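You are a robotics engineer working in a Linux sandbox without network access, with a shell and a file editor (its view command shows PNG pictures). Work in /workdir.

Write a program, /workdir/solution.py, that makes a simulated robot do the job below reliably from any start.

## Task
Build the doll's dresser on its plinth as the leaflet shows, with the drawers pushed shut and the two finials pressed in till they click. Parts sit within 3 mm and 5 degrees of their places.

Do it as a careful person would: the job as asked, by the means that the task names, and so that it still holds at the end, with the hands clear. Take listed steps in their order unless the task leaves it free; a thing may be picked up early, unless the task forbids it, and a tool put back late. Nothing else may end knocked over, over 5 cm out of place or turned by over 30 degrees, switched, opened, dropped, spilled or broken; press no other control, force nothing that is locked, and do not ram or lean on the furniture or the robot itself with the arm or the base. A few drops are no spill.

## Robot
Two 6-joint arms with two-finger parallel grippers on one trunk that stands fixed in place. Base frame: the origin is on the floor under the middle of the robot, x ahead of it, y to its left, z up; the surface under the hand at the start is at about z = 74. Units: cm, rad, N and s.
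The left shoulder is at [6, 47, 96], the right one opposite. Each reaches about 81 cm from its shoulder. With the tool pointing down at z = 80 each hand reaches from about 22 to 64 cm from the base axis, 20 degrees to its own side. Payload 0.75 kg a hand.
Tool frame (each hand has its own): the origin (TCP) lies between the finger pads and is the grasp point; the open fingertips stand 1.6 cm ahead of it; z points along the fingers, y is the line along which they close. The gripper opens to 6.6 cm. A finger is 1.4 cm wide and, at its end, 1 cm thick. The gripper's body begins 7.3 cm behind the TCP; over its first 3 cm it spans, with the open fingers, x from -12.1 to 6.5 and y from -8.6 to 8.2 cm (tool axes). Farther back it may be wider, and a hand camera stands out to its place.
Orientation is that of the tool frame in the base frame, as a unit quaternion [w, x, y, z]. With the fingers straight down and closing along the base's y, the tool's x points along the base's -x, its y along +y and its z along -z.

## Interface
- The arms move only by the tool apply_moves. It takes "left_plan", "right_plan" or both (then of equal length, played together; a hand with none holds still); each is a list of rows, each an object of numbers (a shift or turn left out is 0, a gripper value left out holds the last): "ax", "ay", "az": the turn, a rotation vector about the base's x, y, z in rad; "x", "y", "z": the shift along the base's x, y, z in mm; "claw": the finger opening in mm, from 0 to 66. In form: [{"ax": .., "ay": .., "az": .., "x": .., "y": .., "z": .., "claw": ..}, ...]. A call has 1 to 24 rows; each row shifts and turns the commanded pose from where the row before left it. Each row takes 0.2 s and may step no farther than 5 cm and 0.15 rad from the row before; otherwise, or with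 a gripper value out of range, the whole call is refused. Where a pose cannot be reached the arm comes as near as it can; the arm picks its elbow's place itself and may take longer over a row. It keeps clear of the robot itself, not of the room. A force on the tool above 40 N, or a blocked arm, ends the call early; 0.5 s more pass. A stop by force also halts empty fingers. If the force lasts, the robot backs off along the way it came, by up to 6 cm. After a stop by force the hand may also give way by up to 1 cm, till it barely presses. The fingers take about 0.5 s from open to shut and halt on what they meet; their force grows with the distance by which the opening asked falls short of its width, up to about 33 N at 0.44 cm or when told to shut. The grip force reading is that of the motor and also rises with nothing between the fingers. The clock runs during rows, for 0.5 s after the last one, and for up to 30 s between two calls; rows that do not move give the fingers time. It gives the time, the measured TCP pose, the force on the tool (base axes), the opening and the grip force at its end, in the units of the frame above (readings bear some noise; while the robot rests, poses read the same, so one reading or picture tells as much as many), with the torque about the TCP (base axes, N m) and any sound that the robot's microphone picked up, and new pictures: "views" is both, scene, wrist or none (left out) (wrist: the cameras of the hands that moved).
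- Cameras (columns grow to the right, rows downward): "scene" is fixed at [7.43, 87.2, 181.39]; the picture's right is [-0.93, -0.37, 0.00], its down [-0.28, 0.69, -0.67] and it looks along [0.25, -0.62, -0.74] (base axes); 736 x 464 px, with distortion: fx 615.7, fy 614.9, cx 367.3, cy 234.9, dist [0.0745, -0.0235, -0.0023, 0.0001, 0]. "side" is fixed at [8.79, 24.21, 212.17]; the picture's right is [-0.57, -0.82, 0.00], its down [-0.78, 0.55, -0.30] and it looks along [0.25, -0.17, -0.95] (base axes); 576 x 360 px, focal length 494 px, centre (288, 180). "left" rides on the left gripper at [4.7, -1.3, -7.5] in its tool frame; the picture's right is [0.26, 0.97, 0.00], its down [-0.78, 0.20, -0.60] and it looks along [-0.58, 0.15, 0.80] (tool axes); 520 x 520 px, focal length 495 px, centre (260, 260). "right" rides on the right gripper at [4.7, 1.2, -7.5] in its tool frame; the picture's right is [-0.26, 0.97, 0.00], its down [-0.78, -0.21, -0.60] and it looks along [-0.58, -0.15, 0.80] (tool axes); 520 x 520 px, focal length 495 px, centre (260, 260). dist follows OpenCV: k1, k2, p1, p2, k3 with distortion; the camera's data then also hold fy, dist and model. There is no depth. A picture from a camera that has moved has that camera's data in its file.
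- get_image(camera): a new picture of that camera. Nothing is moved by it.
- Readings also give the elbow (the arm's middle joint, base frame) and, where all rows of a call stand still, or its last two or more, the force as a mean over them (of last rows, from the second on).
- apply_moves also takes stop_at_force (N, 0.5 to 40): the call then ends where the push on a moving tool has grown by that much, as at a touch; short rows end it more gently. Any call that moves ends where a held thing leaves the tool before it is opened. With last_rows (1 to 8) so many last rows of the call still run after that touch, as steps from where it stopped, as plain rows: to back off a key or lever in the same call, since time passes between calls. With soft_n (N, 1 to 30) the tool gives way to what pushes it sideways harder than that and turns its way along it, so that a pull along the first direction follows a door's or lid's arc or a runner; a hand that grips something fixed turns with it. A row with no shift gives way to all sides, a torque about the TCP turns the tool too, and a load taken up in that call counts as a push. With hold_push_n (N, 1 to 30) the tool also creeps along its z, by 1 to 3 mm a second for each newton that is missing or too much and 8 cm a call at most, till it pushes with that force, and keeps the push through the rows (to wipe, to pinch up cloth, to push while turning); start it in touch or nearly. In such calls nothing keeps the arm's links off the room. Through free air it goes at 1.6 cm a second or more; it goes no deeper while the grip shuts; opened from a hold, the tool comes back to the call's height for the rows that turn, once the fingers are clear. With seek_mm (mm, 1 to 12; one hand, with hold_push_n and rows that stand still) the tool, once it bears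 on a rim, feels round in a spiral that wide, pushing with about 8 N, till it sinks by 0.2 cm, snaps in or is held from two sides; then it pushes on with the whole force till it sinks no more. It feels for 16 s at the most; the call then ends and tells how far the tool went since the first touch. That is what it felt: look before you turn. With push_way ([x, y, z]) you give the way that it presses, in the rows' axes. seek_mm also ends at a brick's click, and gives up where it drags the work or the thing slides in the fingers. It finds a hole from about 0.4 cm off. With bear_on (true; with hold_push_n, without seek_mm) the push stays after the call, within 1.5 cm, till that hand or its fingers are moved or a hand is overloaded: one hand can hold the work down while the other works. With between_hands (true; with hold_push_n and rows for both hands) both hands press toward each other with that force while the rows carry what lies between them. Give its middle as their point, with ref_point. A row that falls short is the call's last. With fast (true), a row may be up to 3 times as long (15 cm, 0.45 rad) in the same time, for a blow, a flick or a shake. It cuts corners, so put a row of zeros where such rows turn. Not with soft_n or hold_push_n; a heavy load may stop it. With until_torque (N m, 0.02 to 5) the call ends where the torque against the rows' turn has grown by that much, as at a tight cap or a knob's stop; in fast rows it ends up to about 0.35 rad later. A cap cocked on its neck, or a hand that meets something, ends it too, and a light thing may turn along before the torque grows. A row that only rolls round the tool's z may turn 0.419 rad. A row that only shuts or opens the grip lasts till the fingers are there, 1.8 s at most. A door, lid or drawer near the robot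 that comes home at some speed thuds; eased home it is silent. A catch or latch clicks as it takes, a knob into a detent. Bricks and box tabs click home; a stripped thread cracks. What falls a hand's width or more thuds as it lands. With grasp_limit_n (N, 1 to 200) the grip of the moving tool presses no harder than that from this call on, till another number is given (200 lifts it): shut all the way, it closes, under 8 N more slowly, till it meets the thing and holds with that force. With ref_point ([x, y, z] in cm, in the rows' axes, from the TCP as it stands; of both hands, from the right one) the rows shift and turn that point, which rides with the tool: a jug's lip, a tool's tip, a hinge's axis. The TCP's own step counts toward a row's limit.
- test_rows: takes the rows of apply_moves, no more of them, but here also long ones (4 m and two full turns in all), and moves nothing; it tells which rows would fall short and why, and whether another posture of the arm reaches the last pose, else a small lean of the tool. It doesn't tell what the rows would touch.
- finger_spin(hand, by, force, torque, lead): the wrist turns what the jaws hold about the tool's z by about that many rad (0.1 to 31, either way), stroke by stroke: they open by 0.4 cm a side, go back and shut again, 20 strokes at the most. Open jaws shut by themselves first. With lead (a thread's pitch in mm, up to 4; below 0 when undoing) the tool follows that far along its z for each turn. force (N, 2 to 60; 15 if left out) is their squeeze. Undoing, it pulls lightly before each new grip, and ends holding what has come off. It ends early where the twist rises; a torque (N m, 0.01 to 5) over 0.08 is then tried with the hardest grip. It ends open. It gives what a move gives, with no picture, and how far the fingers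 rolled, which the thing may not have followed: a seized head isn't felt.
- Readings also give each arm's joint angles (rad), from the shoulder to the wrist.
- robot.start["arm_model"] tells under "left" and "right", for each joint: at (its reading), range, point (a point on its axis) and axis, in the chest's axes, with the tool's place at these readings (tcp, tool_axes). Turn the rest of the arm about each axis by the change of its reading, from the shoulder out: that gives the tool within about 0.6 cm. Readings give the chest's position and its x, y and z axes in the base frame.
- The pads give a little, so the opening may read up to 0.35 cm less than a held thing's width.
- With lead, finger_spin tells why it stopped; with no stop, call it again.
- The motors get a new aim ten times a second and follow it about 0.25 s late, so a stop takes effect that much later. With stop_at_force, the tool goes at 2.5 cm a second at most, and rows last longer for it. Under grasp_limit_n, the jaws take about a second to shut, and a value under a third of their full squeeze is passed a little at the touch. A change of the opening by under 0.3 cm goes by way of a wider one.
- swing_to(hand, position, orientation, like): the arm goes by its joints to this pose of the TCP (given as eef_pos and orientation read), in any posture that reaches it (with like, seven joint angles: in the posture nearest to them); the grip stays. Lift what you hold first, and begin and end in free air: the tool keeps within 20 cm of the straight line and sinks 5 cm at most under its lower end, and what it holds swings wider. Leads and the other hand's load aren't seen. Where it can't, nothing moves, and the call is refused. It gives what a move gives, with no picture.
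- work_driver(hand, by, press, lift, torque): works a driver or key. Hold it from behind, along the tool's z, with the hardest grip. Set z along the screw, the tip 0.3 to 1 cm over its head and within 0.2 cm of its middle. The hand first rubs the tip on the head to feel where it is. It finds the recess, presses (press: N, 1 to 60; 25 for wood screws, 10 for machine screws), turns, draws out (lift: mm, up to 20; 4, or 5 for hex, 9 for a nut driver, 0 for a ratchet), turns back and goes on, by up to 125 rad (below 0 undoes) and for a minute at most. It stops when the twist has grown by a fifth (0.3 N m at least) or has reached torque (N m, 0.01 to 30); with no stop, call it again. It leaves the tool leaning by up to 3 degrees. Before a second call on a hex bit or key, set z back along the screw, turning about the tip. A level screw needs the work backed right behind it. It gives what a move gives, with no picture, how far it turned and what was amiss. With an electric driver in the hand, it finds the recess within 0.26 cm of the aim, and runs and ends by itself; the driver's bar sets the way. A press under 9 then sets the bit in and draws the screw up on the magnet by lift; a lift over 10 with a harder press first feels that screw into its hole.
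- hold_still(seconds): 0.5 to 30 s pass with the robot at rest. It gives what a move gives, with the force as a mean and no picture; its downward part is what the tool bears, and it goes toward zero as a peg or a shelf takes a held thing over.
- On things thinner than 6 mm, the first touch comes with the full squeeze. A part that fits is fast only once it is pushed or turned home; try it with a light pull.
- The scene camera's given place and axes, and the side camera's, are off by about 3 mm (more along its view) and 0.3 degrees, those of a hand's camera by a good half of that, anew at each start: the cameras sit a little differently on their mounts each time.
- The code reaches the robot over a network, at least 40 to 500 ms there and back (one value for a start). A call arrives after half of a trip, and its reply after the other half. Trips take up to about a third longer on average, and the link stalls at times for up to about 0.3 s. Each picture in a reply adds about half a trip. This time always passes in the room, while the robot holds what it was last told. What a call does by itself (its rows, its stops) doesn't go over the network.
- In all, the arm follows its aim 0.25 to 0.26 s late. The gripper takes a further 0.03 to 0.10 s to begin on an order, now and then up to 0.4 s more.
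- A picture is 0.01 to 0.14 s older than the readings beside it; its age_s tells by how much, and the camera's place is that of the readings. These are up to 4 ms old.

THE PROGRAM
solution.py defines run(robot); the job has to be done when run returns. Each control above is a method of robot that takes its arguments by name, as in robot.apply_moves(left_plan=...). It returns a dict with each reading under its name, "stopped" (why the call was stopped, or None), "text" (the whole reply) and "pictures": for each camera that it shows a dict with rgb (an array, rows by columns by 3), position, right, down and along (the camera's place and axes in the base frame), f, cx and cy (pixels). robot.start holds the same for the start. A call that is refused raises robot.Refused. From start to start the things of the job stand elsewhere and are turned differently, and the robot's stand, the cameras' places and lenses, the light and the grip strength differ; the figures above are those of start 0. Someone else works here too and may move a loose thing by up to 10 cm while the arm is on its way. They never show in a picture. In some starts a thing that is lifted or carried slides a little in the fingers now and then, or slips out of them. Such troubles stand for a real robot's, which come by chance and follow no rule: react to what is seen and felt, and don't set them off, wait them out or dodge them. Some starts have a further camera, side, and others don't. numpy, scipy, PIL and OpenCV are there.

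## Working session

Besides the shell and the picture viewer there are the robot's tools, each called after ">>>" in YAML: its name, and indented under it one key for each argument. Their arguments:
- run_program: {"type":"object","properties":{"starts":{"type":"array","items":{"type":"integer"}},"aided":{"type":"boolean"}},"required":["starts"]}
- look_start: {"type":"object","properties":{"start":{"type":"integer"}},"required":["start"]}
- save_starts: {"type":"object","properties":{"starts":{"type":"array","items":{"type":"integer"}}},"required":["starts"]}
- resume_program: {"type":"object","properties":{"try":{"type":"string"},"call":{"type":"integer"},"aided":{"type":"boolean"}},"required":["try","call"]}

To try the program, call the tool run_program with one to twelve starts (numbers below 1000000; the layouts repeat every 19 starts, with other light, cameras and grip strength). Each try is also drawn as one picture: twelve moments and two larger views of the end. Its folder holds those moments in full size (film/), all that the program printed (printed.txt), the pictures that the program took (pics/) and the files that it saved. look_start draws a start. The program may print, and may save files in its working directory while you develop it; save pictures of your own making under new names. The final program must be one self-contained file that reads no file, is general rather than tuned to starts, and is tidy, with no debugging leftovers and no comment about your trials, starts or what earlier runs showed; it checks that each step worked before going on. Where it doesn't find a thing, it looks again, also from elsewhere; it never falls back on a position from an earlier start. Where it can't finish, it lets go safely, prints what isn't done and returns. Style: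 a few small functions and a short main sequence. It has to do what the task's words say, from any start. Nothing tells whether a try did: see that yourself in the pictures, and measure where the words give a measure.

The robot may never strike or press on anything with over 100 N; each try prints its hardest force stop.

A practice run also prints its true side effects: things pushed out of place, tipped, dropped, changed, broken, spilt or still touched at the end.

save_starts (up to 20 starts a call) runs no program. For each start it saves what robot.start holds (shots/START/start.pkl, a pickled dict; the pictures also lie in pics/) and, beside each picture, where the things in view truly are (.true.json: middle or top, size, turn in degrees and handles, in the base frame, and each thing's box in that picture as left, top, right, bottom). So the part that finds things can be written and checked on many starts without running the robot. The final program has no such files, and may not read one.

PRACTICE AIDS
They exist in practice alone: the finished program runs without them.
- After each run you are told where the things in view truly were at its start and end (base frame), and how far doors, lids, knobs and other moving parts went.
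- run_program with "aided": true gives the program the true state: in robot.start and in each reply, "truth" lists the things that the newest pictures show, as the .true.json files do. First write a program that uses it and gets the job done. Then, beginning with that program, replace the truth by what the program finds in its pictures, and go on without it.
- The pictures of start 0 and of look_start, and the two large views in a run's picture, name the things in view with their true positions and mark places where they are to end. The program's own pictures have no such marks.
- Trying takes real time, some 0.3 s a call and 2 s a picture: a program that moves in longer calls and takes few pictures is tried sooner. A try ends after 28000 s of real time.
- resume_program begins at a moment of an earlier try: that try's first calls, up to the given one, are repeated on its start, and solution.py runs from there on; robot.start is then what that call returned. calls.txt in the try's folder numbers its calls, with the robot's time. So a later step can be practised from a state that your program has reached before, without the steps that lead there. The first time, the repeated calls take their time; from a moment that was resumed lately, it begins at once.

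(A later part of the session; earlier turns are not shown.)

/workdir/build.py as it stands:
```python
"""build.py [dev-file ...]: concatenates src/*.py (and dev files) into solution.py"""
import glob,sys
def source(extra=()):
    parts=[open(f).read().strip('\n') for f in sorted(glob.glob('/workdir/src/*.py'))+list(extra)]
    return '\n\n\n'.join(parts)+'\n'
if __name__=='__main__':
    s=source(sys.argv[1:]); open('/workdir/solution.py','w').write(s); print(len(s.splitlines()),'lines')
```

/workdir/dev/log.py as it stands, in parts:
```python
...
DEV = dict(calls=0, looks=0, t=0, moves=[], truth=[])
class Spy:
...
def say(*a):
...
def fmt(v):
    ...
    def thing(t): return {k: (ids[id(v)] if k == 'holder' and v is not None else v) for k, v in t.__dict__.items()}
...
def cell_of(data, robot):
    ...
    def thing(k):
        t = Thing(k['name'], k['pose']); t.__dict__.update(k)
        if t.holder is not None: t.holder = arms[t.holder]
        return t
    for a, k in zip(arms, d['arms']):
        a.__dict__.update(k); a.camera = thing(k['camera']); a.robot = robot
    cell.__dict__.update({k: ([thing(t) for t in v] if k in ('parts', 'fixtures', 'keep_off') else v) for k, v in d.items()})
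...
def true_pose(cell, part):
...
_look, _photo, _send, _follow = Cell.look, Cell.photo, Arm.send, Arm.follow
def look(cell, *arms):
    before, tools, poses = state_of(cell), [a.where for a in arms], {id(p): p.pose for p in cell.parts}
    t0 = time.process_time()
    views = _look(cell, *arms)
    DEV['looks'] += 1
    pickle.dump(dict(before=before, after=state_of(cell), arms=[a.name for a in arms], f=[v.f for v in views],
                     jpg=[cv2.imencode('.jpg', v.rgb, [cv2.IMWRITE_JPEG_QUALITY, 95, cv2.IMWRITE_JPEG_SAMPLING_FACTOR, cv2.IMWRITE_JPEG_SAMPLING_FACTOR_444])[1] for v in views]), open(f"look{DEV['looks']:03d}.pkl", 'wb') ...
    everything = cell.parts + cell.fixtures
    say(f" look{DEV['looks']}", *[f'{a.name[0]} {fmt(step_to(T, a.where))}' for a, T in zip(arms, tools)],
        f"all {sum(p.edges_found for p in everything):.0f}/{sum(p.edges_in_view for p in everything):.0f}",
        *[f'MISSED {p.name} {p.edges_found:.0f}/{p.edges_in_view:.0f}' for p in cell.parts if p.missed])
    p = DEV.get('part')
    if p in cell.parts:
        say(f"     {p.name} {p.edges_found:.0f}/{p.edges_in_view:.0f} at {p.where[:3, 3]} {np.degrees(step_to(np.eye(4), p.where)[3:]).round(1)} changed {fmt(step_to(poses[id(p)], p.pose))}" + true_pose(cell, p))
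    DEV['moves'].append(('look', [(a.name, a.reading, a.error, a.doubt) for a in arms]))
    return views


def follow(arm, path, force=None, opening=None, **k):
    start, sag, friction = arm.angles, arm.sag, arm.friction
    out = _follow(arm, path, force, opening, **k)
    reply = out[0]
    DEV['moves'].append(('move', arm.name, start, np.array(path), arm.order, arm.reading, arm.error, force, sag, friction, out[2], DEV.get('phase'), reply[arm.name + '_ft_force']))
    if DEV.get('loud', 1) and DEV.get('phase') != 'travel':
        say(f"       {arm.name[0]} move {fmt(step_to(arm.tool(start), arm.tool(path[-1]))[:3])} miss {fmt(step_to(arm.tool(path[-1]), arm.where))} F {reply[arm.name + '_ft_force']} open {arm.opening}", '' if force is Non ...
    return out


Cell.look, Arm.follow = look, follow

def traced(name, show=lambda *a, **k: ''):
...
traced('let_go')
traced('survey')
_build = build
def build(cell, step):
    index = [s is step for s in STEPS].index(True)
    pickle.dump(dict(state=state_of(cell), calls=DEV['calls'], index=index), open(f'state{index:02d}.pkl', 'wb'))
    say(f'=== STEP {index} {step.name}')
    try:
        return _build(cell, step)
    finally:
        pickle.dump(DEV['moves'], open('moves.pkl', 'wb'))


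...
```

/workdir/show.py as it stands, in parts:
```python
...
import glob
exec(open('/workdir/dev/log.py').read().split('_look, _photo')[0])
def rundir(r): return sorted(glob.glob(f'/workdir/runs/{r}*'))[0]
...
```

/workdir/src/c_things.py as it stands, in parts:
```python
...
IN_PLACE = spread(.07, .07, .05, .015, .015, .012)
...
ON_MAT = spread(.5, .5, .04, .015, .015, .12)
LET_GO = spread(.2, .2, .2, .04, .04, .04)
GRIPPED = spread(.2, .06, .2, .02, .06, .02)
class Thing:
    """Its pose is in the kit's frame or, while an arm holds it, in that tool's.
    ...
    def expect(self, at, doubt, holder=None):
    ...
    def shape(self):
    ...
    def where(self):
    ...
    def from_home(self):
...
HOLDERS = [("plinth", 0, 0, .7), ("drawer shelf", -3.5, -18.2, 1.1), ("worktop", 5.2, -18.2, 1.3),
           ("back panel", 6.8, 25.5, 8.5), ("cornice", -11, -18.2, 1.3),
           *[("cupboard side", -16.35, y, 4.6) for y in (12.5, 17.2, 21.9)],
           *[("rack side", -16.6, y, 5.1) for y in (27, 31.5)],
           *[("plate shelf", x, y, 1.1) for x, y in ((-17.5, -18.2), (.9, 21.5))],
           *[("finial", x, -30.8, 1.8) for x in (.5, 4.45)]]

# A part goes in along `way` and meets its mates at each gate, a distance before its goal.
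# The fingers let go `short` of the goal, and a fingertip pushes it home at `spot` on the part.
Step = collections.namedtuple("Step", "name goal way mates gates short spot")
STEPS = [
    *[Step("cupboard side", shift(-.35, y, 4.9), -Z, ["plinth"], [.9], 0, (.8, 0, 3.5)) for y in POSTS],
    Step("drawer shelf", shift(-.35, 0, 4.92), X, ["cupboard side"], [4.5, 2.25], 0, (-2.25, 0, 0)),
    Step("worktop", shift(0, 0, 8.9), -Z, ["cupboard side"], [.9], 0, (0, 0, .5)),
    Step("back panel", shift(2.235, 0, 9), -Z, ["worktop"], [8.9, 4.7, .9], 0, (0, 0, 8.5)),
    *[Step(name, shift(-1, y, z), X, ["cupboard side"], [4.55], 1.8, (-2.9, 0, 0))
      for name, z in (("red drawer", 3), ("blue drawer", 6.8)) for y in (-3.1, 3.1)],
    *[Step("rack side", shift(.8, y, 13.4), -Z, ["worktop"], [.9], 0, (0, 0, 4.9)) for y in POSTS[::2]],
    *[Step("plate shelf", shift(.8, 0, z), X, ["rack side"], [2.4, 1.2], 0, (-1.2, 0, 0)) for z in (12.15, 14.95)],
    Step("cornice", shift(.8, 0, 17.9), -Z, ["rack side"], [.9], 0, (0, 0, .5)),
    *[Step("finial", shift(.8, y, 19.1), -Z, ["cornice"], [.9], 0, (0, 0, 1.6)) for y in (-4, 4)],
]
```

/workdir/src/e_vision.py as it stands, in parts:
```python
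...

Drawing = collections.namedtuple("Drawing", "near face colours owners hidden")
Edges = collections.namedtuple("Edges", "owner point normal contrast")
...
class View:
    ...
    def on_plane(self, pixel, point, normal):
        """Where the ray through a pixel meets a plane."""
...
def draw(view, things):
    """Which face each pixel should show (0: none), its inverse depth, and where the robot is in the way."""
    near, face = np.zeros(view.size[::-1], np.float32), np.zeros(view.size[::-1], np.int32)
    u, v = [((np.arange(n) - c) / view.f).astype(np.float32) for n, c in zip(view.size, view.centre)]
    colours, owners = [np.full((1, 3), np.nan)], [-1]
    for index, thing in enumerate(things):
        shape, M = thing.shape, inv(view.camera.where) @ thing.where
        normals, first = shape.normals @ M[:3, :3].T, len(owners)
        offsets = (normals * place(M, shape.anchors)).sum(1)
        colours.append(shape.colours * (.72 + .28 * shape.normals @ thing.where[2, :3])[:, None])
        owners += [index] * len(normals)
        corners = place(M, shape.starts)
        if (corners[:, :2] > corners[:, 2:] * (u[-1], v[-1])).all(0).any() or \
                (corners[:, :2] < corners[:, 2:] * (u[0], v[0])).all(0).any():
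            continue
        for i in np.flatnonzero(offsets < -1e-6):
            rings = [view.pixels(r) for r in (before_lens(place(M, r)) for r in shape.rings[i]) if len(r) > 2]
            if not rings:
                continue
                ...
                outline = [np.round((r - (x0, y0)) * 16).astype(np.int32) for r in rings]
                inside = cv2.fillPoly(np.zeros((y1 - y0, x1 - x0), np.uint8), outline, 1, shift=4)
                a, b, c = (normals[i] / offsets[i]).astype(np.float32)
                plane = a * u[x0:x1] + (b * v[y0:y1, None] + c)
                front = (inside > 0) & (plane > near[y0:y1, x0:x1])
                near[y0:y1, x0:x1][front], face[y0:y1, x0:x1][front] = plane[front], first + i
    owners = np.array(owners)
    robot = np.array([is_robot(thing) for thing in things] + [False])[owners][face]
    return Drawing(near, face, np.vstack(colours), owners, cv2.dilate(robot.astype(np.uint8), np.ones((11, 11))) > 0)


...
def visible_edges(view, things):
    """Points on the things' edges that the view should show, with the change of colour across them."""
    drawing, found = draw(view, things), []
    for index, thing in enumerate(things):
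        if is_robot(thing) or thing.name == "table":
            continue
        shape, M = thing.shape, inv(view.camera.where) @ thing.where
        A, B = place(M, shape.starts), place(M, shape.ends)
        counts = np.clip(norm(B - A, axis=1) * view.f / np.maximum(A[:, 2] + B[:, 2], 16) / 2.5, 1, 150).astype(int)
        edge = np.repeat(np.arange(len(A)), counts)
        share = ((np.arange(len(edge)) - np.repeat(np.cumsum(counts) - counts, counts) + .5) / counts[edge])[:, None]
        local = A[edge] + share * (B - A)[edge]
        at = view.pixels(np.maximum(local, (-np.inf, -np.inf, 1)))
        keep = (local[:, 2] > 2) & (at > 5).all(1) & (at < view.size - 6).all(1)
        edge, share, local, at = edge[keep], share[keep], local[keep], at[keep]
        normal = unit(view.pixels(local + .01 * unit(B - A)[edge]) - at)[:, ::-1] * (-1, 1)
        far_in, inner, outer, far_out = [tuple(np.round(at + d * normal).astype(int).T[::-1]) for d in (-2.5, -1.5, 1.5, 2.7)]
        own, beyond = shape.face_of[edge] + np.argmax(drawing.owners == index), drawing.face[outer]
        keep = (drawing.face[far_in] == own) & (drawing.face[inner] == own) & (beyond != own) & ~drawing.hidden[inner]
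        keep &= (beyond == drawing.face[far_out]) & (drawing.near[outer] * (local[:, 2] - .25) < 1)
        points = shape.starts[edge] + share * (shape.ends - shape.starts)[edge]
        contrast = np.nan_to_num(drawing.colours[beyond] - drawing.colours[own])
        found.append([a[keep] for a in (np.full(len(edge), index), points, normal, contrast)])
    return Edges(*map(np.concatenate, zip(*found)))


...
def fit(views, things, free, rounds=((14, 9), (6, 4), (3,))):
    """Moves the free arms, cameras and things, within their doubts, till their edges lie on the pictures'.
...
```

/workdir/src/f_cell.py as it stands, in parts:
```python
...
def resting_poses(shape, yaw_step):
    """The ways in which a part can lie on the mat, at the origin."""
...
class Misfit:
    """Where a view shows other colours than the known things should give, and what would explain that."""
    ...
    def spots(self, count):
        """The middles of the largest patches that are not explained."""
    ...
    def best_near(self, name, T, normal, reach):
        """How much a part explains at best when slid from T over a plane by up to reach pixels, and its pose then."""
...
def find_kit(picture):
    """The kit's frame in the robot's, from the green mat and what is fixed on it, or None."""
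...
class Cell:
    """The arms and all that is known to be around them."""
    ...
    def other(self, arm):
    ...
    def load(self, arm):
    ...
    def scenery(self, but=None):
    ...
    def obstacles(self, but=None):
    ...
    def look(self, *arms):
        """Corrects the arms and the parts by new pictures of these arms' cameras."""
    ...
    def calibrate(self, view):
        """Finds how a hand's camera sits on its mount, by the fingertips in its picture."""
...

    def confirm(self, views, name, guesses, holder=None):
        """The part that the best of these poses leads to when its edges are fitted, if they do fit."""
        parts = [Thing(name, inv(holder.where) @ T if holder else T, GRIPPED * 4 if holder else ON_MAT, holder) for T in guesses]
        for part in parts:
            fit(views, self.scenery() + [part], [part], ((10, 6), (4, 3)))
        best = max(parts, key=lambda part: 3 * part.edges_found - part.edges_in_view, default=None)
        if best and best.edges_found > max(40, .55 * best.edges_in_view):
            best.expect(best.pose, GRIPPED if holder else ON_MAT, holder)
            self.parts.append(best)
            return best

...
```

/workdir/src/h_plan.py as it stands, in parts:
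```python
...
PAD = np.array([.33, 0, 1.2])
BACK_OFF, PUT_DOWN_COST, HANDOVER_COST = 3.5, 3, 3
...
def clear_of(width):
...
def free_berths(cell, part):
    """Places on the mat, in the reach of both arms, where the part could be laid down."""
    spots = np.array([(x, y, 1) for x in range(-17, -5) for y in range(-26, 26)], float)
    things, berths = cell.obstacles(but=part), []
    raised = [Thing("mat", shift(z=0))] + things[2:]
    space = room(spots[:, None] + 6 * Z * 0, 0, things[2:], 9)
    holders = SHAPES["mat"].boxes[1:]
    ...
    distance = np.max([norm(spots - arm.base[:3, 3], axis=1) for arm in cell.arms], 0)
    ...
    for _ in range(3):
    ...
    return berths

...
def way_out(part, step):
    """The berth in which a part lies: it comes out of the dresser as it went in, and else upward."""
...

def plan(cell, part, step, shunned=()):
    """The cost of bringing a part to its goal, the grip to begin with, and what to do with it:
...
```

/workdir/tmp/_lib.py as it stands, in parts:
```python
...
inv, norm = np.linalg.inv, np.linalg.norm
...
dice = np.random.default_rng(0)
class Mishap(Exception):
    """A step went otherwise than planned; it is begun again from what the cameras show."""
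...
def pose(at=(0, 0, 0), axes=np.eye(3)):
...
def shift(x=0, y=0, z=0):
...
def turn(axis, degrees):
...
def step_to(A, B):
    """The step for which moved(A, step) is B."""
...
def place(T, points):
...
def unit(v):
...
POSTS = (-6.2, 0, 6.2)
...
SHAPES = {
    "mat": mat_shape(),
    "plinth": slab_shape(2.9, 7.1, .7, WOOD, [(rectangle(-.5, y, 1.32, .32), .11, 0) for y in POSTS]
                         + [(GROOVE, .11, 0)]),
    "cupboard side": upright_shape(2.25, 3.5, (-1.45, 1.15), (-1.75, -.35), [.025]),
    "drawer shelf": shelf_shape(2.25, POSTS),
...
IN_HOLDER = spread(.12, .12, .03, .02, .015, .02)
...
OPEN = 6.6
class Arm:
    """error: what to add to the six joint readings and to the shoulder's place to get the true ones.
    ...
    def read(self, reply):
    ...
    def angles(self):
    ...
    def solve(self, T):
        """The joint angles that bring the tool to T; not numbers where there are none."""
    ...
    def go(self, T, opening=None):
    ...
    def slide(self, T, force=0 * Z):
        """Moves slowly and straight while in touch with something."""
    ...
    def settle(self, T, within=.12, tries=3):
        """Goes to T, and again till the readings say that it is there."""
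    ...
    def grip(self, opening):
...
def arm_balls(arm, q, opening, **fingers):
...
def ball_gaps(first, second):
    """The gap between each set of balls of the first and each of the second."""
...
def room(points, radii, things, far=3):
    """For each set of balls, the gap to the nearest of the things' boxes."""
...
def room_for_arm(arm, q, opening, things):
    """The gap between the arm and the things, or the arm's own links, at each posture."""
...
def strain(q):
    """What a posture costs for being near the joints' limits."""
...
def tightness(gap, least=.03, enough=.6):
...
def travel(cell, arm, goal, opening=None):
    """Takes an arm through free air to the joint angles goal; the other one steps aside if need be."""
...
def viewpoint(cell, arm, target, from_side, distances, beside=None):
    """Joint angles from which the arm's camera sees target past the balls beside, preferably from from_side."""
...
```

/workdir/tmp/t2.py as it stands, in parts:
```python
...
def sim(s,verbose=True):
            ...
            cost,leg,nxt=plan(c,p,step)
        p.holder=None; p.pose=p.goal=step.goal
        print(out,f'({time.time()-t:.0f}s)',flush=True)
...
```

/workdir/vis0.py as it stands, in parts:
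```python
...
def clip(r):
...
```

View /workdir/tmp/a.png

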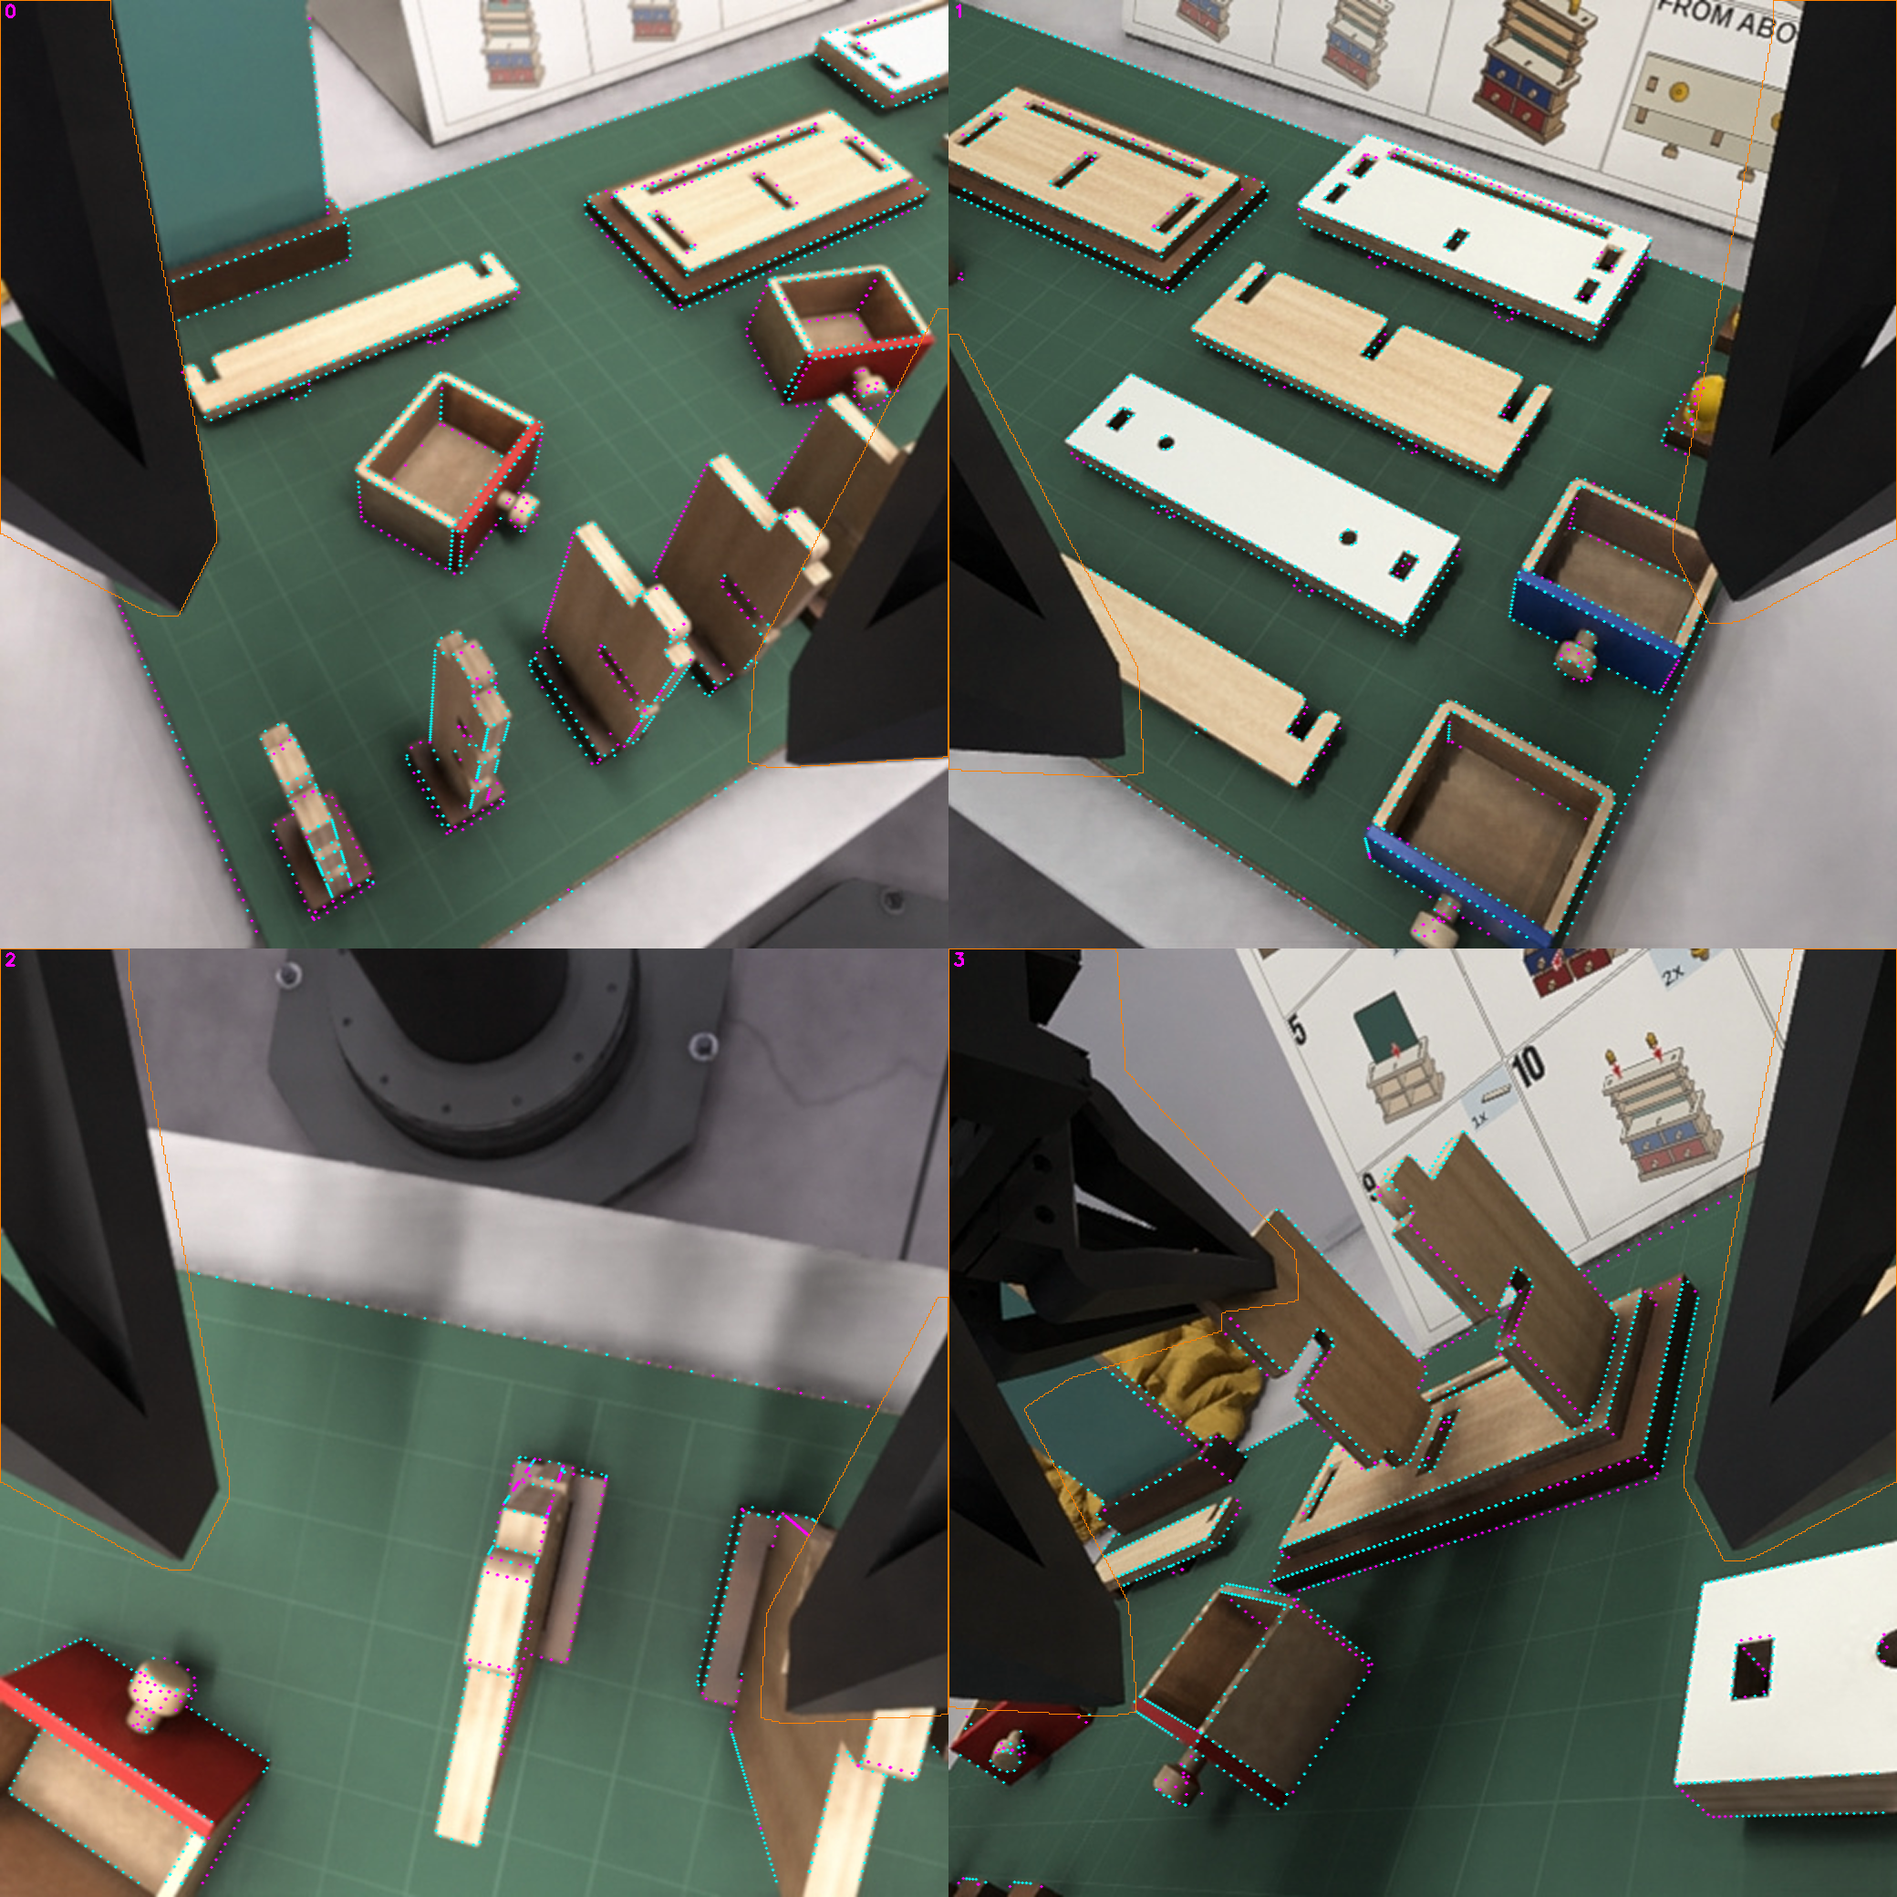

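```bash
cd /workdir && python3 - <<'EOF'
def sub(f,a,b,n=1):
    s=open(f).read(); assert a in s,(f,a); open(f,'w').write(s.replace(a,b,n))
f='src/e_vision.py'
sub(f,'"near face colours owners hidden"','"near face colours normals owners hidden"')
sub(f,'''    colours, owners = [np.full((1, 3), np.nan)], [-1]
''','''    colours, facing, owners = [np.full((1, 3), np.nan)], [np.zeros((1, 3))], [-1]
''')
sub(f,'''        colours.append(shape.colours * (.72 + .28 * shape.normals @ thing.where[2, :3])[:, None])
''','''        colours.append(shape.colours * np.maximum(.55 + .45 * shape.normals @ thing.where[2, :3], .35)[:, None])
        facing.append(normals)
''')
sub(f,'''    return Drawing(near, face, np.vstack(colours), owners, cv2.dilate(robot.astype(np.uint8), np.ones((11, 11))) > 0)''',
'''    hidden = cv2.dilate(robot.astype(np.uint8), np.ones((11, 11))) > 0
    return Drawing(near, face, np.vstack(colours), np.vstack(facing), owners, hidden)''')
sub(f,'''        found.append([a[keep]''','''        keep &= ((drawing.normals[own] * drawing.normals[beyond]).sum(1) < .8) | (norm(unit(drawing.colours[own]) - unit(drawing.colours[beyond]), axis=1) > .03)
        found.append([a[keep]''')

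f='src/c_things.py'
s=open(f).read()
a=s.index('# A part goes in')
s=s[:a]+'''# A part goes in along `way` and meets its mates at each gate, a distance before its goal.
# The fingers let go `short` of the goal; a fingertip can push it home at `spot` on the part.
Step = collections.namedtuple("Step", "name goal way mates gates spot force short", defaults=(3, 0))
STEPS = [
    *[Step("cupboard side", shift(-.35, y, 4.9), -Z, "plinth", [.9], (.2, 0, 3.5)) for y in POSTS],
    Step("drawer shelf", shift(-.35, 0, 4.92), X, "cupboard side", [4.5, 2.25], (-2.25, 1.2, 0), 0),
    Step("worktop", shift(0, 0, 8.9), -Z, "cupboard side", [.9], (0, 0, .5)),
    Step("back panel", shift(2.235, 0, 9), -Z, "worktop", [8.9, 4.7, .9], (0, 0, 8.5), 2),
    *[Step(name, shift(-1, y, z), X, "cupboard side", [4.55], (-2.9, 0, 0), 0, 1.8)
      for name, z in (("red drawer", 3), ("blue drawer", 6.8)) for y in (-3.1, 3.1)],
    *[Step("rack side", shift(.8, y, 13.4), -Z, "worktop", [.9], (0, 0, 4.9)) for y in POSTS[::2]],
    *[Step("plate shelf", shift(.8, 0, z), X, "rack side", [2.4, 1.2], (-1.2, 0, 0), 0) for z in (12.15, 14.95)],
    Step("cornice", shift(.8, 0, 17.9), -Z, "rack side", [.9], (0, 0, .5)),
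    *[Step("finial", shift(.8, y, 19.1), -Z, "cornice", [.9], (0, 0, 1.6), 8) for y in (-4, 4)],
]
'''
open(f,'w').write(s)

f='src/h_plan.py'
sub(f,'''    raised = [Thing("mat", shift(z=0))] + things[2:]
    space = room(spots[:, None] + 6 * Z * 0, 0, things[2:], 9)''','''    space = room(spots[:, None], 0, things[2:], 9)''')
sub(f,'def plan(cell, part, step, shunned=()):','def plan(cell, part, step):')

f='src/f_cell.py'
s=open(f).read()
a=s.index('    def confirm')
s=s[:a]+'''    def lose(self, part):
        self.parts.remove(part)
        self.lost.append(part.name)

    def best_fit(self, views, candidates, but=None):
        """The candidate whose edges can be laid best on the pictures', if they do fit."""
        for part in candidates:
            fit(views, self.scenery(but) + [part], [part], ((10, 6), (4, 3)))
        best = max(candidates, key=lambda part: 3 * part.edges_found - part.edges_in_view)
        return best if best.edges_found > max(25, .55 * best.edges_in_view) else None

    def search(self, view):
        """Looks in one picture for the lost parts, in their holders or lying anyhow."""
        while self.lost:
            misfit = Misfit(view, self.scenery())
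            options = [(*misfit.best_near(name, shift(*at), Z, 1), name) for name, *at in HOLDERS if name in self.lost]
            for spot, name in itertools.product(misfit.spots(3), sorted(set(self.lost))):
                for T in resting_poses(SHAPES[name], 20):
                    at = misfit.view.on_plane(spot, T[:3, 3], Z)
                    at = misfit.view.on_plane(spot, T[:3, 3] - 1.8 * Z * (abs(at[0] + 6) > 15 or abs(at[1]) > 34), Z)
                    options.append((*misfit.best_near(name, pose(at, T[:3, :3]), Z, 20), name))
            options.sort(key=lambda option: -option[0])
            candidates = [Thing(name, T, ON_MAT) for gain, T, name in options[:10] if gain > 0]
            found = candidates and self.best_fit([view], candidates)
            if not found:
                return
            found.home = found.pose
            self.parts.append(found)
            self.lost.remove(found.name)
'''
open(f,'w').write(s)
EOF
cat > src/i_skills.py <<'EOF'
# ---------------------------------------------------------------- looking for parts

LOOKOUTS = [(-7, 22), (-7, -24), (-9, 3), (-7, -8), (4, 20), (4, -20), (-18, 26), (-18, -26), (-18, 0), (6, 0),
            (-4, 38), (-4, -38)]


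def check(cell, *arms):
    """Looks; a part that has gone from its place on the mat is sought in the same pictures."""
    views = cell.look(*arms)
    for part in [part for part in cell.parts if part.missed and part.doubt is ON_MAT]:
        cell.lose(part)
    for view in views:
        cell.search(view)
    return views


def look_down_on(cell, x, y):
    """Looks at a place of the mat with the nearer of the free hands."""
    arm = min(cell.arms, key=lambda arm: abs(arm.base[1, 3] - y) + 100 * bool(cell.load(arm)))
    travel(cell, arm, viewpoint(cell, arm, np.array([x, y, 0.]), np.array([-.5, -.3 * arm.sign, 1]), (34, 40)), OPEN)
    view, = check(cell, arm)
    if arm.camera.pose is arm.camera.home:
        cell.calibrate(view)


def loose(cell, name):
    return [part for part in cell.parts if part.name == name and part.goal is None]


def seek(cell, name):
    """Looks over the mat, place by place, till a part of this kind is known."""
    for x, y in LOOKOUTS:
        if loose(cell, name):
            return
        look_down_on(cell, x, y)
    if not loose(cell, name):
        raise Mishap(f"no {name} is to be seen")


def watch_from_aside(cell, arm, point, postures):
    """Brings the other hand's camera to where it sees a point while the arm works in these postures."""
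    watcher = cell.other(arm)
    side = np.array([-1, -.4 * watcher.sign, .5])
    travel(cell, watcher, viewpoint(cell, watcher, point, side, (20, 24, 29, 35), arm_balls(arm, postures, OPEN)), OPEN)


def check_hold(cell, part):
    """Finds how a part sits in the fingers, by both hands' cameras."""
    arm = part.holder
    views = check(cell, arm, cell.other(arm))
    if not part.seen:
        slips = [shift(*PAD) @ shift(x, 0, z) @ turn(Y, angle) @ shift(*-PAD)
                 for x, z in ((0, 0), (.7, 0), (-.7, 0), (0, .7)) for angle in (0, 12, -12, 25, -25)]
        found = cell.best_fit(views, [Thing(part.name, slip @ part.home, 4 * GRIPPED, arm) for slip in slips], but=part)
        if not found:
            raise Mishap(f"the {part.name} is not to be seen in the {arm.name} hand")
        part.pose = found.pose
    slip, part.home = norm(part.from_home() * (1, 1, 1, 4, 4, 4)), part.pose
    if slip > .7:
        raise Mishap(f"the {part.name} has shifted in the fingers")


# ---------------------------------------------------------------- handling

def take(cell, part, leg):
    """Closes a hand on a part, where it lies or where the other hand holds it."""
    arm, planned = leg.arm, part.where
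    travel(cell, arm, arm.solve(planned @ leg.tool @ shift(z=-BACK_OFF)), OPEN)
    for _ in range(3):
        if part.holder:
            check_hold(cell, part)
        else:
            views = check(cell, arm)
            if part in cell.parts and not part.seen:
                cell.lose(part)
                cell.search(views[0])
        if part not in cell.parts or norm(step_to(planned, part.where) * (1, 1, 1, 6, 6, 6)) > 2:
            raise Mishap(f"the {part.name} is not where it was")
        before = part.where @ leg.tool @ shift(z=-BACK_OFF)
        if norm(step_to(arm.where, before)[:3]) < 1:
            break
        arm.go(before)
    arm.go(part.where @ leg.tool @ shift(z=-1.5), clear_of(leg.width))
    arm.settle(part.where @ leg.tool @ shift(z=-1.3), .25, 2)
    arm.slide(part.where @ leg.tool)
    arm.settle(part.where @ leg.tool, .15, 2)
    if norm(step_to(arm.where, part.where @ leg.tool)[:3]) > .45:
        raise Mishap(f"the fingers do not get round the {part.name}")
    arm.grip(0)
    if not leg.width - .4 < arm.opening < leg.width + .7:
        raise Mishap(f"the fingers closed to {arm.opening} cm on the {part.name}")


def back_off(arm, width):
    arm.grip(clear_of(width))
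    arm.slide(arm.where @ shift(z=-1.2))
    arm.go(arm.where @ shift(z=1.2 - BACK_OFF))


def hold(part, leg):
    part.expect(inv(leg.tool), GRIPPED, leg.arm)
    part.width = leg.width


def pick_up(cell, part, leg, berth):
    take(cell, part, leg)
    hold(part, leg)
    leg.arm.slide(shift(*-berth.way * berth.length) @ leg.arm.where)


def let_go(part):
    arm = part.holder
    part.expect(part.where, LET_GO)
    back_off(arm, part.width)


def meeting(cell, part, leg):
    """The holder's joint angles at which the other hand can best take the part over."""
    giver, count = part.holder, 6000
    tools = np.array([inv(part.pose), leg.tool])
    middle = np.mean([arm.base[:3, 3] for arm in cell.arms], 0)
    at = np.c_[dice.uniform(-17, -8, count), middle[1] + dice.uniform(-8, 8, count), dice.uniform(9, 20, count)]
    poses = pose(at, Rotation.random(count, random_state=dice).as_matrix()) @ shift(*-tools[:, :3, 3].mean(0))
    visits = [(arm, arm.solve(poses @ tool @ shift(z=-back))) for arm, tool in zip((giver, leg.arm), tools) for back in (0, BACK_OFF)]
    cost = sum(strain(q) + .05 * np.square(np.nan_to_num(q[:, 3])) for _, q in visits) + at[:, 2] / 10
    cost += sum(np.maximum((poses @ tool @ arm.camera.pose)[:, 2, 2] + .4, 0) for arm, tool in zip((giver, leg.arm), tools))
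    best = np.argsort(cost)[:min(200, np.isfinite(cost).sum())]
    if len(best):
        gaps = [room_for_arm(arm, q[best], OPEN, cell.obstacles()) for arm, q in visits]
        gaps.append(room(place(poses[best], part.shape.points), 0, cell.obstacles()))
        gaps.append(.8 + ball_gaps(arm_balls(giver, visits[0][1][best], clear_of(part.width)),
                                   arm_balls(leg.arm, visits[2][1][best], clear_of(leg.width))).diagonal())
        cost = cost[best] + tightness(np.min(gaps, 0), 1.8, 3)
        if np.isfinite(cost).any():
            return visits[0][1][best[cost.argmin()]]
    raise Mishap(f"the hands cannot meet with the {part.name}")


def hand_over(cell, part, leg):
    giver, width = part.holder, part.width
    travel(cell, giver, meeting(cell, part, leg))
    take(cell, part, leg)
    hold(part, leg)
    back_off(giver, width)


def lay_down(cell, part, berth):
    arm = part.holder
    travel(cell, arm, arm.solve(shift(z=berth.length) @ berth.pose @ inv(part.pose)))
    check(cell, arm)
    arm.go(shift(z=.5) @ berth.pose @ inv(part.pose))
    arm.slide(shift(z=-.1) @ berth.pose @ inv(part.pose))
    let_go(part)
    part.expect(pose((*part.pose[:2, 3], berth.pose[2, 3]), berth.pose[:3, :3]), ON_MAT)


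# ---------------------------------------------------------------- joining

def joints(cell, step):
    """For each mate of a step, the point where the part will touch it, and how far that lies off its place."""
    for mate in cell.parts:
        if mate.name == step.mates and mate.goal is not None:
            point = np.clip(place(inv(mate.goal), step.goal[:3, 3]), mate.shape.low, mate.shape.high)
            yield place(mate.goal, point), place(mate.pose, point) - place(mate.goal, point)


def target(cell, step):
    """The step's goal, shifted as the parts are that it meets."""
    return shift(*np.mean([off for _, off in joints(cell, step)], 0)) @ step.goal


def still_to_go(cell, part, step):
    """How far the part is from home along its way, at the joint where it is farthest."""
    return max((point + off - place(part.where @ inv(step.goal), point)) @ step.way for point, off in joints(cell, step))


def in_line(cell, part, step):
    """Whether a part lies in its joints, be it not yet home."""
    step_left = step_to(part.where, target(cell, step))
    askew = norm(np.cross(part.where[:3, 2], Z)) if part.name == "finial" else norm(step_left[3:])
    return norm(np.cross(step_left[:3], step.way)) < .3 and askew < .09 and -.3 < still_to_go(cell, part, step) < step.gates[-1] - .2


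def meeting_point(part, step):
    return step.goal[:3, 3] + step.way * ((part.shape.starts @ step.way).max() - step.gates[0])


def fit_in(cell, part, step):
    """Leads a held part through its gates, while the other hand's camera watches too."""
    arm = part.holder

    def tool(before):
        spin = turn(Z, np.degrees(np.arctan2(*part.where[1::-1, 0]))) if part.name == "finial" else np.eye(4)
        return shift(*-step.way * before) @ target(cell, step) @ spin @ inv(part.pose)

    def passes(gate):
        arm.slide(tool(gate + .45))
        arm.settle(tool(gate + .45), tries=2)
        arm.slide(tool(gate - .5), min(step.force, 1.5) * step.way)
        check_hold(cell, part)
        if still_to_go(cell, part, step) < gate - .25:
            return True
        arm.slide(shift(*-step.way * (gate + .6 - step_to(part.where, step.goal)[:3] @ step.way)) @ arm.where)
        check_hold(cell, part)

    outside = step.gates[0] + 1.2
    travel(cell, arm, arm.solve(shift(*-step.way * outside) @ step.goal @ inv(part.pose)))
    postures = arm.solve(np.array([tool(outside), tool(step.short), tool(step.short) @ shift(z=-BACK_OFF)]))
    watch_from_aside(cell, arm, meeting_point(part, step), postures)
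    check_hold(cell, part)
    for gate in step.gates:
        if still_to_go(cell, part, step) > gate - .25 and not any(passes(gate) for _ in range(6)):
            raise Mishap(f"the {part.name} does not go in")
    arm.slide(tool(step.short), step.force * step.way)
    check_hold(cell, part)
    let_go(part)


@functools.cache
def pokes():
    """Poses of a shut hand whose fingertips are at the origin and point more or less along z."""
    return np.array([turn(Z, bearing) @ turn(Y, tilt) @ turn(Z, roll - bearing) @ shift(-.33, 0, -1.7)
                     for tilt in (0, 15, 30, 45) for bearing in range(0, 360, 45 if tilt else 360) for roll in range(0, 360, 30)])


def press(cell, part, step, force):
    """Pushes a part home with shut fingers."""
    facing = turn(Y, 90 if step.way[0] else 180) @ pokes()

    def tool(part_at, before):
        return shift(*place(part_at, step.spot) - before * step.way) @ facing

    options = []
    for arm in cell.arms:
        start, end = arm.solve(tool(part.where, 1.5)), arm.solve(tool(step.goal, .5))
        cost = strain(start) + strain(end) + 3 - 3 * facing[:, :3, 2] @ step.way + .5 * abs(np.nan_to_num(start) - arm.angles).sum(1)
        fine = np.isfinite(cost)
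        cost[fine] += tightness(room_for_arm(arm, start[fine], .6, cell.obstacles()), .3, 1.2)
        cost[fine] += tightness(room_for_arm(arm, end[fine], .6, cell.obstacles(but=part) + [Thing(part.name, step.goal)]), .2, .5)
        options.append((cost.min(), arm, start[cost.argmin()], end[cost.argmin()], cost.argmin()))
    cost, arm, start, end, choice = min(options, key=lambda option: option[0])
    if not np.isfinite(cost):
        raise Mishap(f"no fingertip gets at the {part.name}")
    travel(cell, arm, start, 0)
    watch_from_aside(cell, arm, place(part.where, step.spot), np.array([start, end]))
    check(cell, arm, cell.other(arm))
    arm.settle(tool(part.where, .6)[choice], .15)
    arm.slide(tool(target(cell, step), -.1)[choice], force * step.way)
    arm.slide(tool(target(cell, step), 1.5)[choice])
    part.expect(target(cell, step), LET_GO)
EOF
cat > src/j_main.py <<'EOF'
# ---------------------------------------------------------------- the job

def bring(cell, step):
    """Takes a loose part of the step's kind to its place, regripping it on the way as needed."""
    for _ in range(5):
        seek(cell, step.name)
        parts = [part for part in loose(cell, step.name) if part.holder] or loose(cell, step.name)
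        (cost, leg, then), part = min(((plan(cell, part, step), part) for part in parts), key=lambda option: option[0][0])
        if not np.isfinite(cost):
            raise Mishap(f"the {step.name} cannot be gripped as it lies")
        if not part.holder:
            pick_up(cell, part, leg, way_out(part, step))
        if then is None:
            fit_in(cell, part, step)
            return part
        (hand_over if isinstance(then, Leg) else lay_down)(cell, part, then)
    raise Mishap(f"the {step.name} gets no nearer")


def seat(cell, part, step):
    """Looks whether a part that was let go is home, and pushes it there if it isn't."""
    for attempt in range(4):
        check(cell, *cell.arms)
        if not (part.seen and in_line(cell, part, step)):
            raise Mishap(f"the {part.name} is not in its joints")
        if still_to_go(cell, part, step) < .15:
            part.goal, part.home, part.doubt = step.goal, step.goal, IN_PLACE
            return
        press(cell, part, step, step.force * (1 + attempt / 2))
    raise Mishap(f"the {part.name} does not go home")


def recover(cell, step):
    """Gets the hands clear of what they touch after a mishap."""
    for arm in cell.arms:
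        part, things = cell.load(arm), cell.obstacles() + [part for part in cell.parts if part.holder]
        if not part and room_for_arm(arm, arm.angles[None], arm.opening, things)[0] < .8:
            back_off(arm, arm.opening)
        elif part:
            berth = way_out(part, step)
            if norm(part.where[:3, 3] - step.goal[:3, 3]) < step.gates[0] + 1:
                arm.slide(shift(*-berth.way * berth.length) @ arm.where)


def build(cell, step):
    for _ in range(6):
        try:
            started = [part for part in loose(cell, step.name) if not part.holder and in_line(cell, part, step)]
            seat(cell, started[0] if started else bring(cell, step), step)
            return True
        except Mishap as trouble:
            print(f"{step.name}: {trouble}")
            recover(cell, step)


def run(robot):
    cell = Cell(robot, find_kit(robot.start["pictures"]["scene"]))
    for x, y in LOOKOUTS[:4]:
        if cell.lost or y in (22, -24):
            look_down_on(cell, x, y)
    for step in STEPS:
        if not build(cell, step):
            break
EOF
grep -n "sound\|microphone" -ri runs/005_start4/printed.txt runs/006_start0/printed.txt | head; sed -n 1,12p runs/006_start0/calls.txt
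```

```text
1 3.0 s swing_to
2 6.8 s apply_moves
3 6.8 s get_image
4 33.8 s swing_to
5 37.0 s apply_moves
6 37.0 s get_image
7 53.0 s apply_moves
8 57.1 s apply_moves
9 57.2 s get_image
10 58.8 s apply_moves
11 60.5 s apply_moves
12 61.7 s apply_moves
```

```bash
cd /workdir && python3 - <<'EOF'
def sub(f,a,b,n=1):
    s=open(f).read(); assert a in s,(f,a); open(f,'w').write(s.replace(a,b,n))
f='dev/log.py'
s=open(f).read()
a=s.index('def follow(arm'); b=s.index('Cell.look, Arm.follow')
s=s[:a]+'''def follow(arm, path, force=None, opening=None, **k):
    start, trim = arm.angles, arm.trim
    reply = _follow(arm, path, force, opening, **k)
    DEV['moves'].append(('move', arm.name, start, np.array(path), arm.order, arm.reading, arm.error, force, trim, DEV.get('phase'), reply[arm.name + '_ft_force']))
    if DEV.get('loud', 1) and DEV.get('phase') != 'travel':
        say(f"       {arm.name[0]} move {fmt(step_to(arm.tool(start), arm.tool(path[-1]))[:3])} miss {fmt(step_to(arm.tool(path[-1]), arm.where))} F {reply[arm.name + '_ft_force']} open {arm.opening}/{reply[arm.name + '_grip_force']}", '' if force is None or not force.any() else f'push {norm(force)}')
    return reply


'''+s[b:]
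s=s.replace("traced('survey')","traced('look_down_on', lambda c, x, y: f'{x} {y}')\ntraced('press', lambda c, p, s, f: f'{p.name} {f}')\ntraced('seat')\ntraced('recover')")
s=s.replace("pickle.dump(dict(before=before,","pickle.dump(dict(truth=DEV['truth'], calls=DEV['calls'], before=before,")
s=s.replace("        if t.holder is not None: t.holder = arms[t.holder]\n","        if t.holder is not None: t.holder = arms[t.holder]\n        for D in (ON_MAT, IN_PLACE, IN_HOLDER, LET_GO, GRIPPED):\n            if t.doubt is not None and np.array_equal(D, t.doubt): t.doubt = D\n")
s=s.replace('''        say(f"     {p.name} {p.edges_found''','''        step = DEV.get('step')
        togo = f" togo {still_to_go(cell, p, step):.2f} off {fmt(step_to(target(cell, step), p.where))}" if step and norm(p.where[:3, 3] - step.goal[:3, 3]) < step.gates[0] + 2 else f" at {p.where[:3, 3]} {np.degrees(step_to(np.eye(4), p.where)[3:]).round(1)}"
        say(f"     {p.name} {p.edges_found''')
s=s.replace('''{p.edges_in_view:.0f} at {p.where[:3, 3]} {np.degrees(step_to(np.eye(4), p.where)[3:]).round(1)} changed {fmt(step_to(poses[id(p)], p.pose))}" + true_pose(cell, p))''','''{p.edges_in_view:.0f}{togo} changed {fmt(step_to(poses[id(p)], p.pose))}" + true_pose(cell, p))
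        for m in cell.parts:
            if m.goal is not None and norm(m.from_home() * (1, 1, 1, 6, 6, 6)) > .17: say(f"        mate {m.name} {m.goal[:3, 3]} {m.edges_found:.0f}/{m.edges_in_view:.0f} off {fmt(m.from_home())}" + true_pose(cell, m))''')
s=s.replace("    say(f'=== STEP {index} {step.name}')\n","    say(f'=== STEP {index} {step.name}')\n    DEV['step'] = step\n")
open(f,'w').write(s)
EOF
cat > resume.py <<'EOF'
"""resume.py RUN:INDEX [RUN:INDEX ...] [steps=a,b,c] : builds a solution that goes on from saved states"""
import sys,glob,pickle,base64,zlib,os
states={}; steps=None; extra=[]
for a in sys.argv[1:]:
    if a.startswith('steps='): steps=eval(a[6:]+','); continue
    if a.endswith('.py'): extra.append(a); continue
    r,i=a.split(':'); d=sorted(glob.glob(f'runs/{r}*'))[0]
    st=pickle.load(open(f'{d}/state{int(i):02d}.pkl','rb'))
    print(os.path.basename(d),'call',st['calls'])
    states[a]=(st['calls'],st['index'],base64.b64encode(zlib.compress(st['state'])).decode())
open('dev/x.py','w').write(f'''STATES = {states!r}
def dev_run(robot):
    options = [(cell_of(zlib.decompress(base64.b64decode(data)), robot), calls, index) for calls, index, data in STATES.values()]
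    cell, DEV['calls'], index = min(options, key=lambda o: sum(norm(a.reading - np.delete(robot.start[a.name + '_joint angles'], 2)) for a in o[0].arms))
    if 'dev_go' in globals(): return dev_go(cell, index)
    for k in {steps!r} or range(index, len(STEPS)):
        if not build(cell, STEPS[k]): break
''')
os.system('python3 build.py dev/log.py dev/x.py '+' '.join(extra))
EOF
sed -i 's/p.holder=None; p.pose=p.goal=step.goal/p.holder=None; p.pose=p.goal=p.home=step.goal/' tmp/t2.py; time python3 tmp/t2.py 0
```

```text
0 cupboard side  0.6 L[w0.6 at [0.  0.  2.6] z[ 0.6  0.  -0.8] cam[0.8 0.  0.6]] (2s)
0 cupboard side  0.4 L[w0.6 at [0.  0.  2.6] z[ 0.6  0.  -0.8] cam[0.8 0.  0.6]] (1s)
0 cupboard side  0.3 L[w0.6 at [0.  0.  2.6] z[ 0.2  0.  -1. ] cam[1.  0.  0.2]] (0s)
0 drawer shelf   5.6 R[w4.5 at [ 0.  -4.5  0.3] z[ 0.   0.2 -1. ] cam[0.  1.  0.2]] >down [-17.   2.   0.] yaw 0 up[0. 0. 1.]> L[w4.5 at [0.  1.5 0.3] z[ 0.  -0.2 -1. ] cam[ 0.  -1.   0.2]] (1s)
0 worktop        3.2 R[w5.8 at [ 0.  -4.   0.2] z[ 0.   0.8 -0.6] cam[0.  0.6 0.8]] (0s)
0 back panel     1.3 L[w0.5 at [0.  3.5 3. ] z[ 0.  -0.8 -0.6] cam[ 0.  -0.6  0.8]] (0s)
0 red drawer     0.4 L[w5.5 at [-1.2  0.   0.5] z[ 0.3  0.  -0.9] cam[0.9 0.  0.3]] (1s)
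0 red drawer     0.2 L[w5.5 at [-1.2  0.   0.5] z[ 0.6  0.  -0.8] cam[0.8 0.  0.6]] (0s)
0 blue drawer    1.9 R[w5.5 at [-1.2  0.   0.5] z[ 0.8  0.  -0.6] cam[-0.6  0.  -0.8]] (1s)
0 blue drawer    3.4 R[w5.5 at [-0.6  0.   0.5] z[ 0.3  0.  -0.9] cam[-0.9  0.  -0.3]] >down [-17.  -4.   2.] yaw 30 up[0. 0. 1.]> L[w5.5 at [-1.2  0.   0.5] z[ 0.2  0.  -1. ] cam[1.  0.  0.2]] (3s)
0 rack side      1.4 L[w0.6 at [-0.4  0.   2.6] z[ 0.6  0.  -0.8] cam[0.8 0.  0.6]] (1s)
0 rack side      0.6 L[w0.6 at [-0.4  0.   3.3] z[ 0.3  0.  -0.9] cam[-0.9  0.  -0.3]] (0s)
0 plate shelf    inf  FAIL (1s)
0 plate shelf    3.9 L[w2.4 at [0. 5. 0.] z[ 0.  -0.3 -0.9] cam[ 0.   0.9 -0.3]] >hand> R[w0.6 at [-0.6  0.   0. ] z[0.9 0.5 0. ] cam[-0.5  0.9  0. ]] (1s)
0 cornice        0.9 L[w3.7 at [0.  0.  0.2] z[ 0.  -0.6 -0.8] cam[ 0.  -0.8  0.6]] (1s)
0 finial         4.6 R[w1.4 at [0.  0.  0.5] z[ 0.9  0.  -0.5] cam[-0.5  0.  -0.9]] >down [-17.  -1.   1.] yaw -150 up[-1.  0.  0.]> L[w1.4 at [0.  0.  0.4] z[ 0.9  0.  -0.3] cam[0.3 0.  0.9]] (4s)
0 finial         4.6 R[w1.4 at [0.  0.  0.5] z[ 0.9  0.  -0.5] cam[-0.5  0.  -0.9]] >down [-17.  -1.   1.] yaw -150 up[-1.  0.  0.]> L[w1.4 at [0.  0.  0.4] z[ 0.9  0.  -0.3] cam[0.3 0.  0.9]] (2s)
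real	0m20.603s
user	0m21.161s
sys	0m0.954s
```

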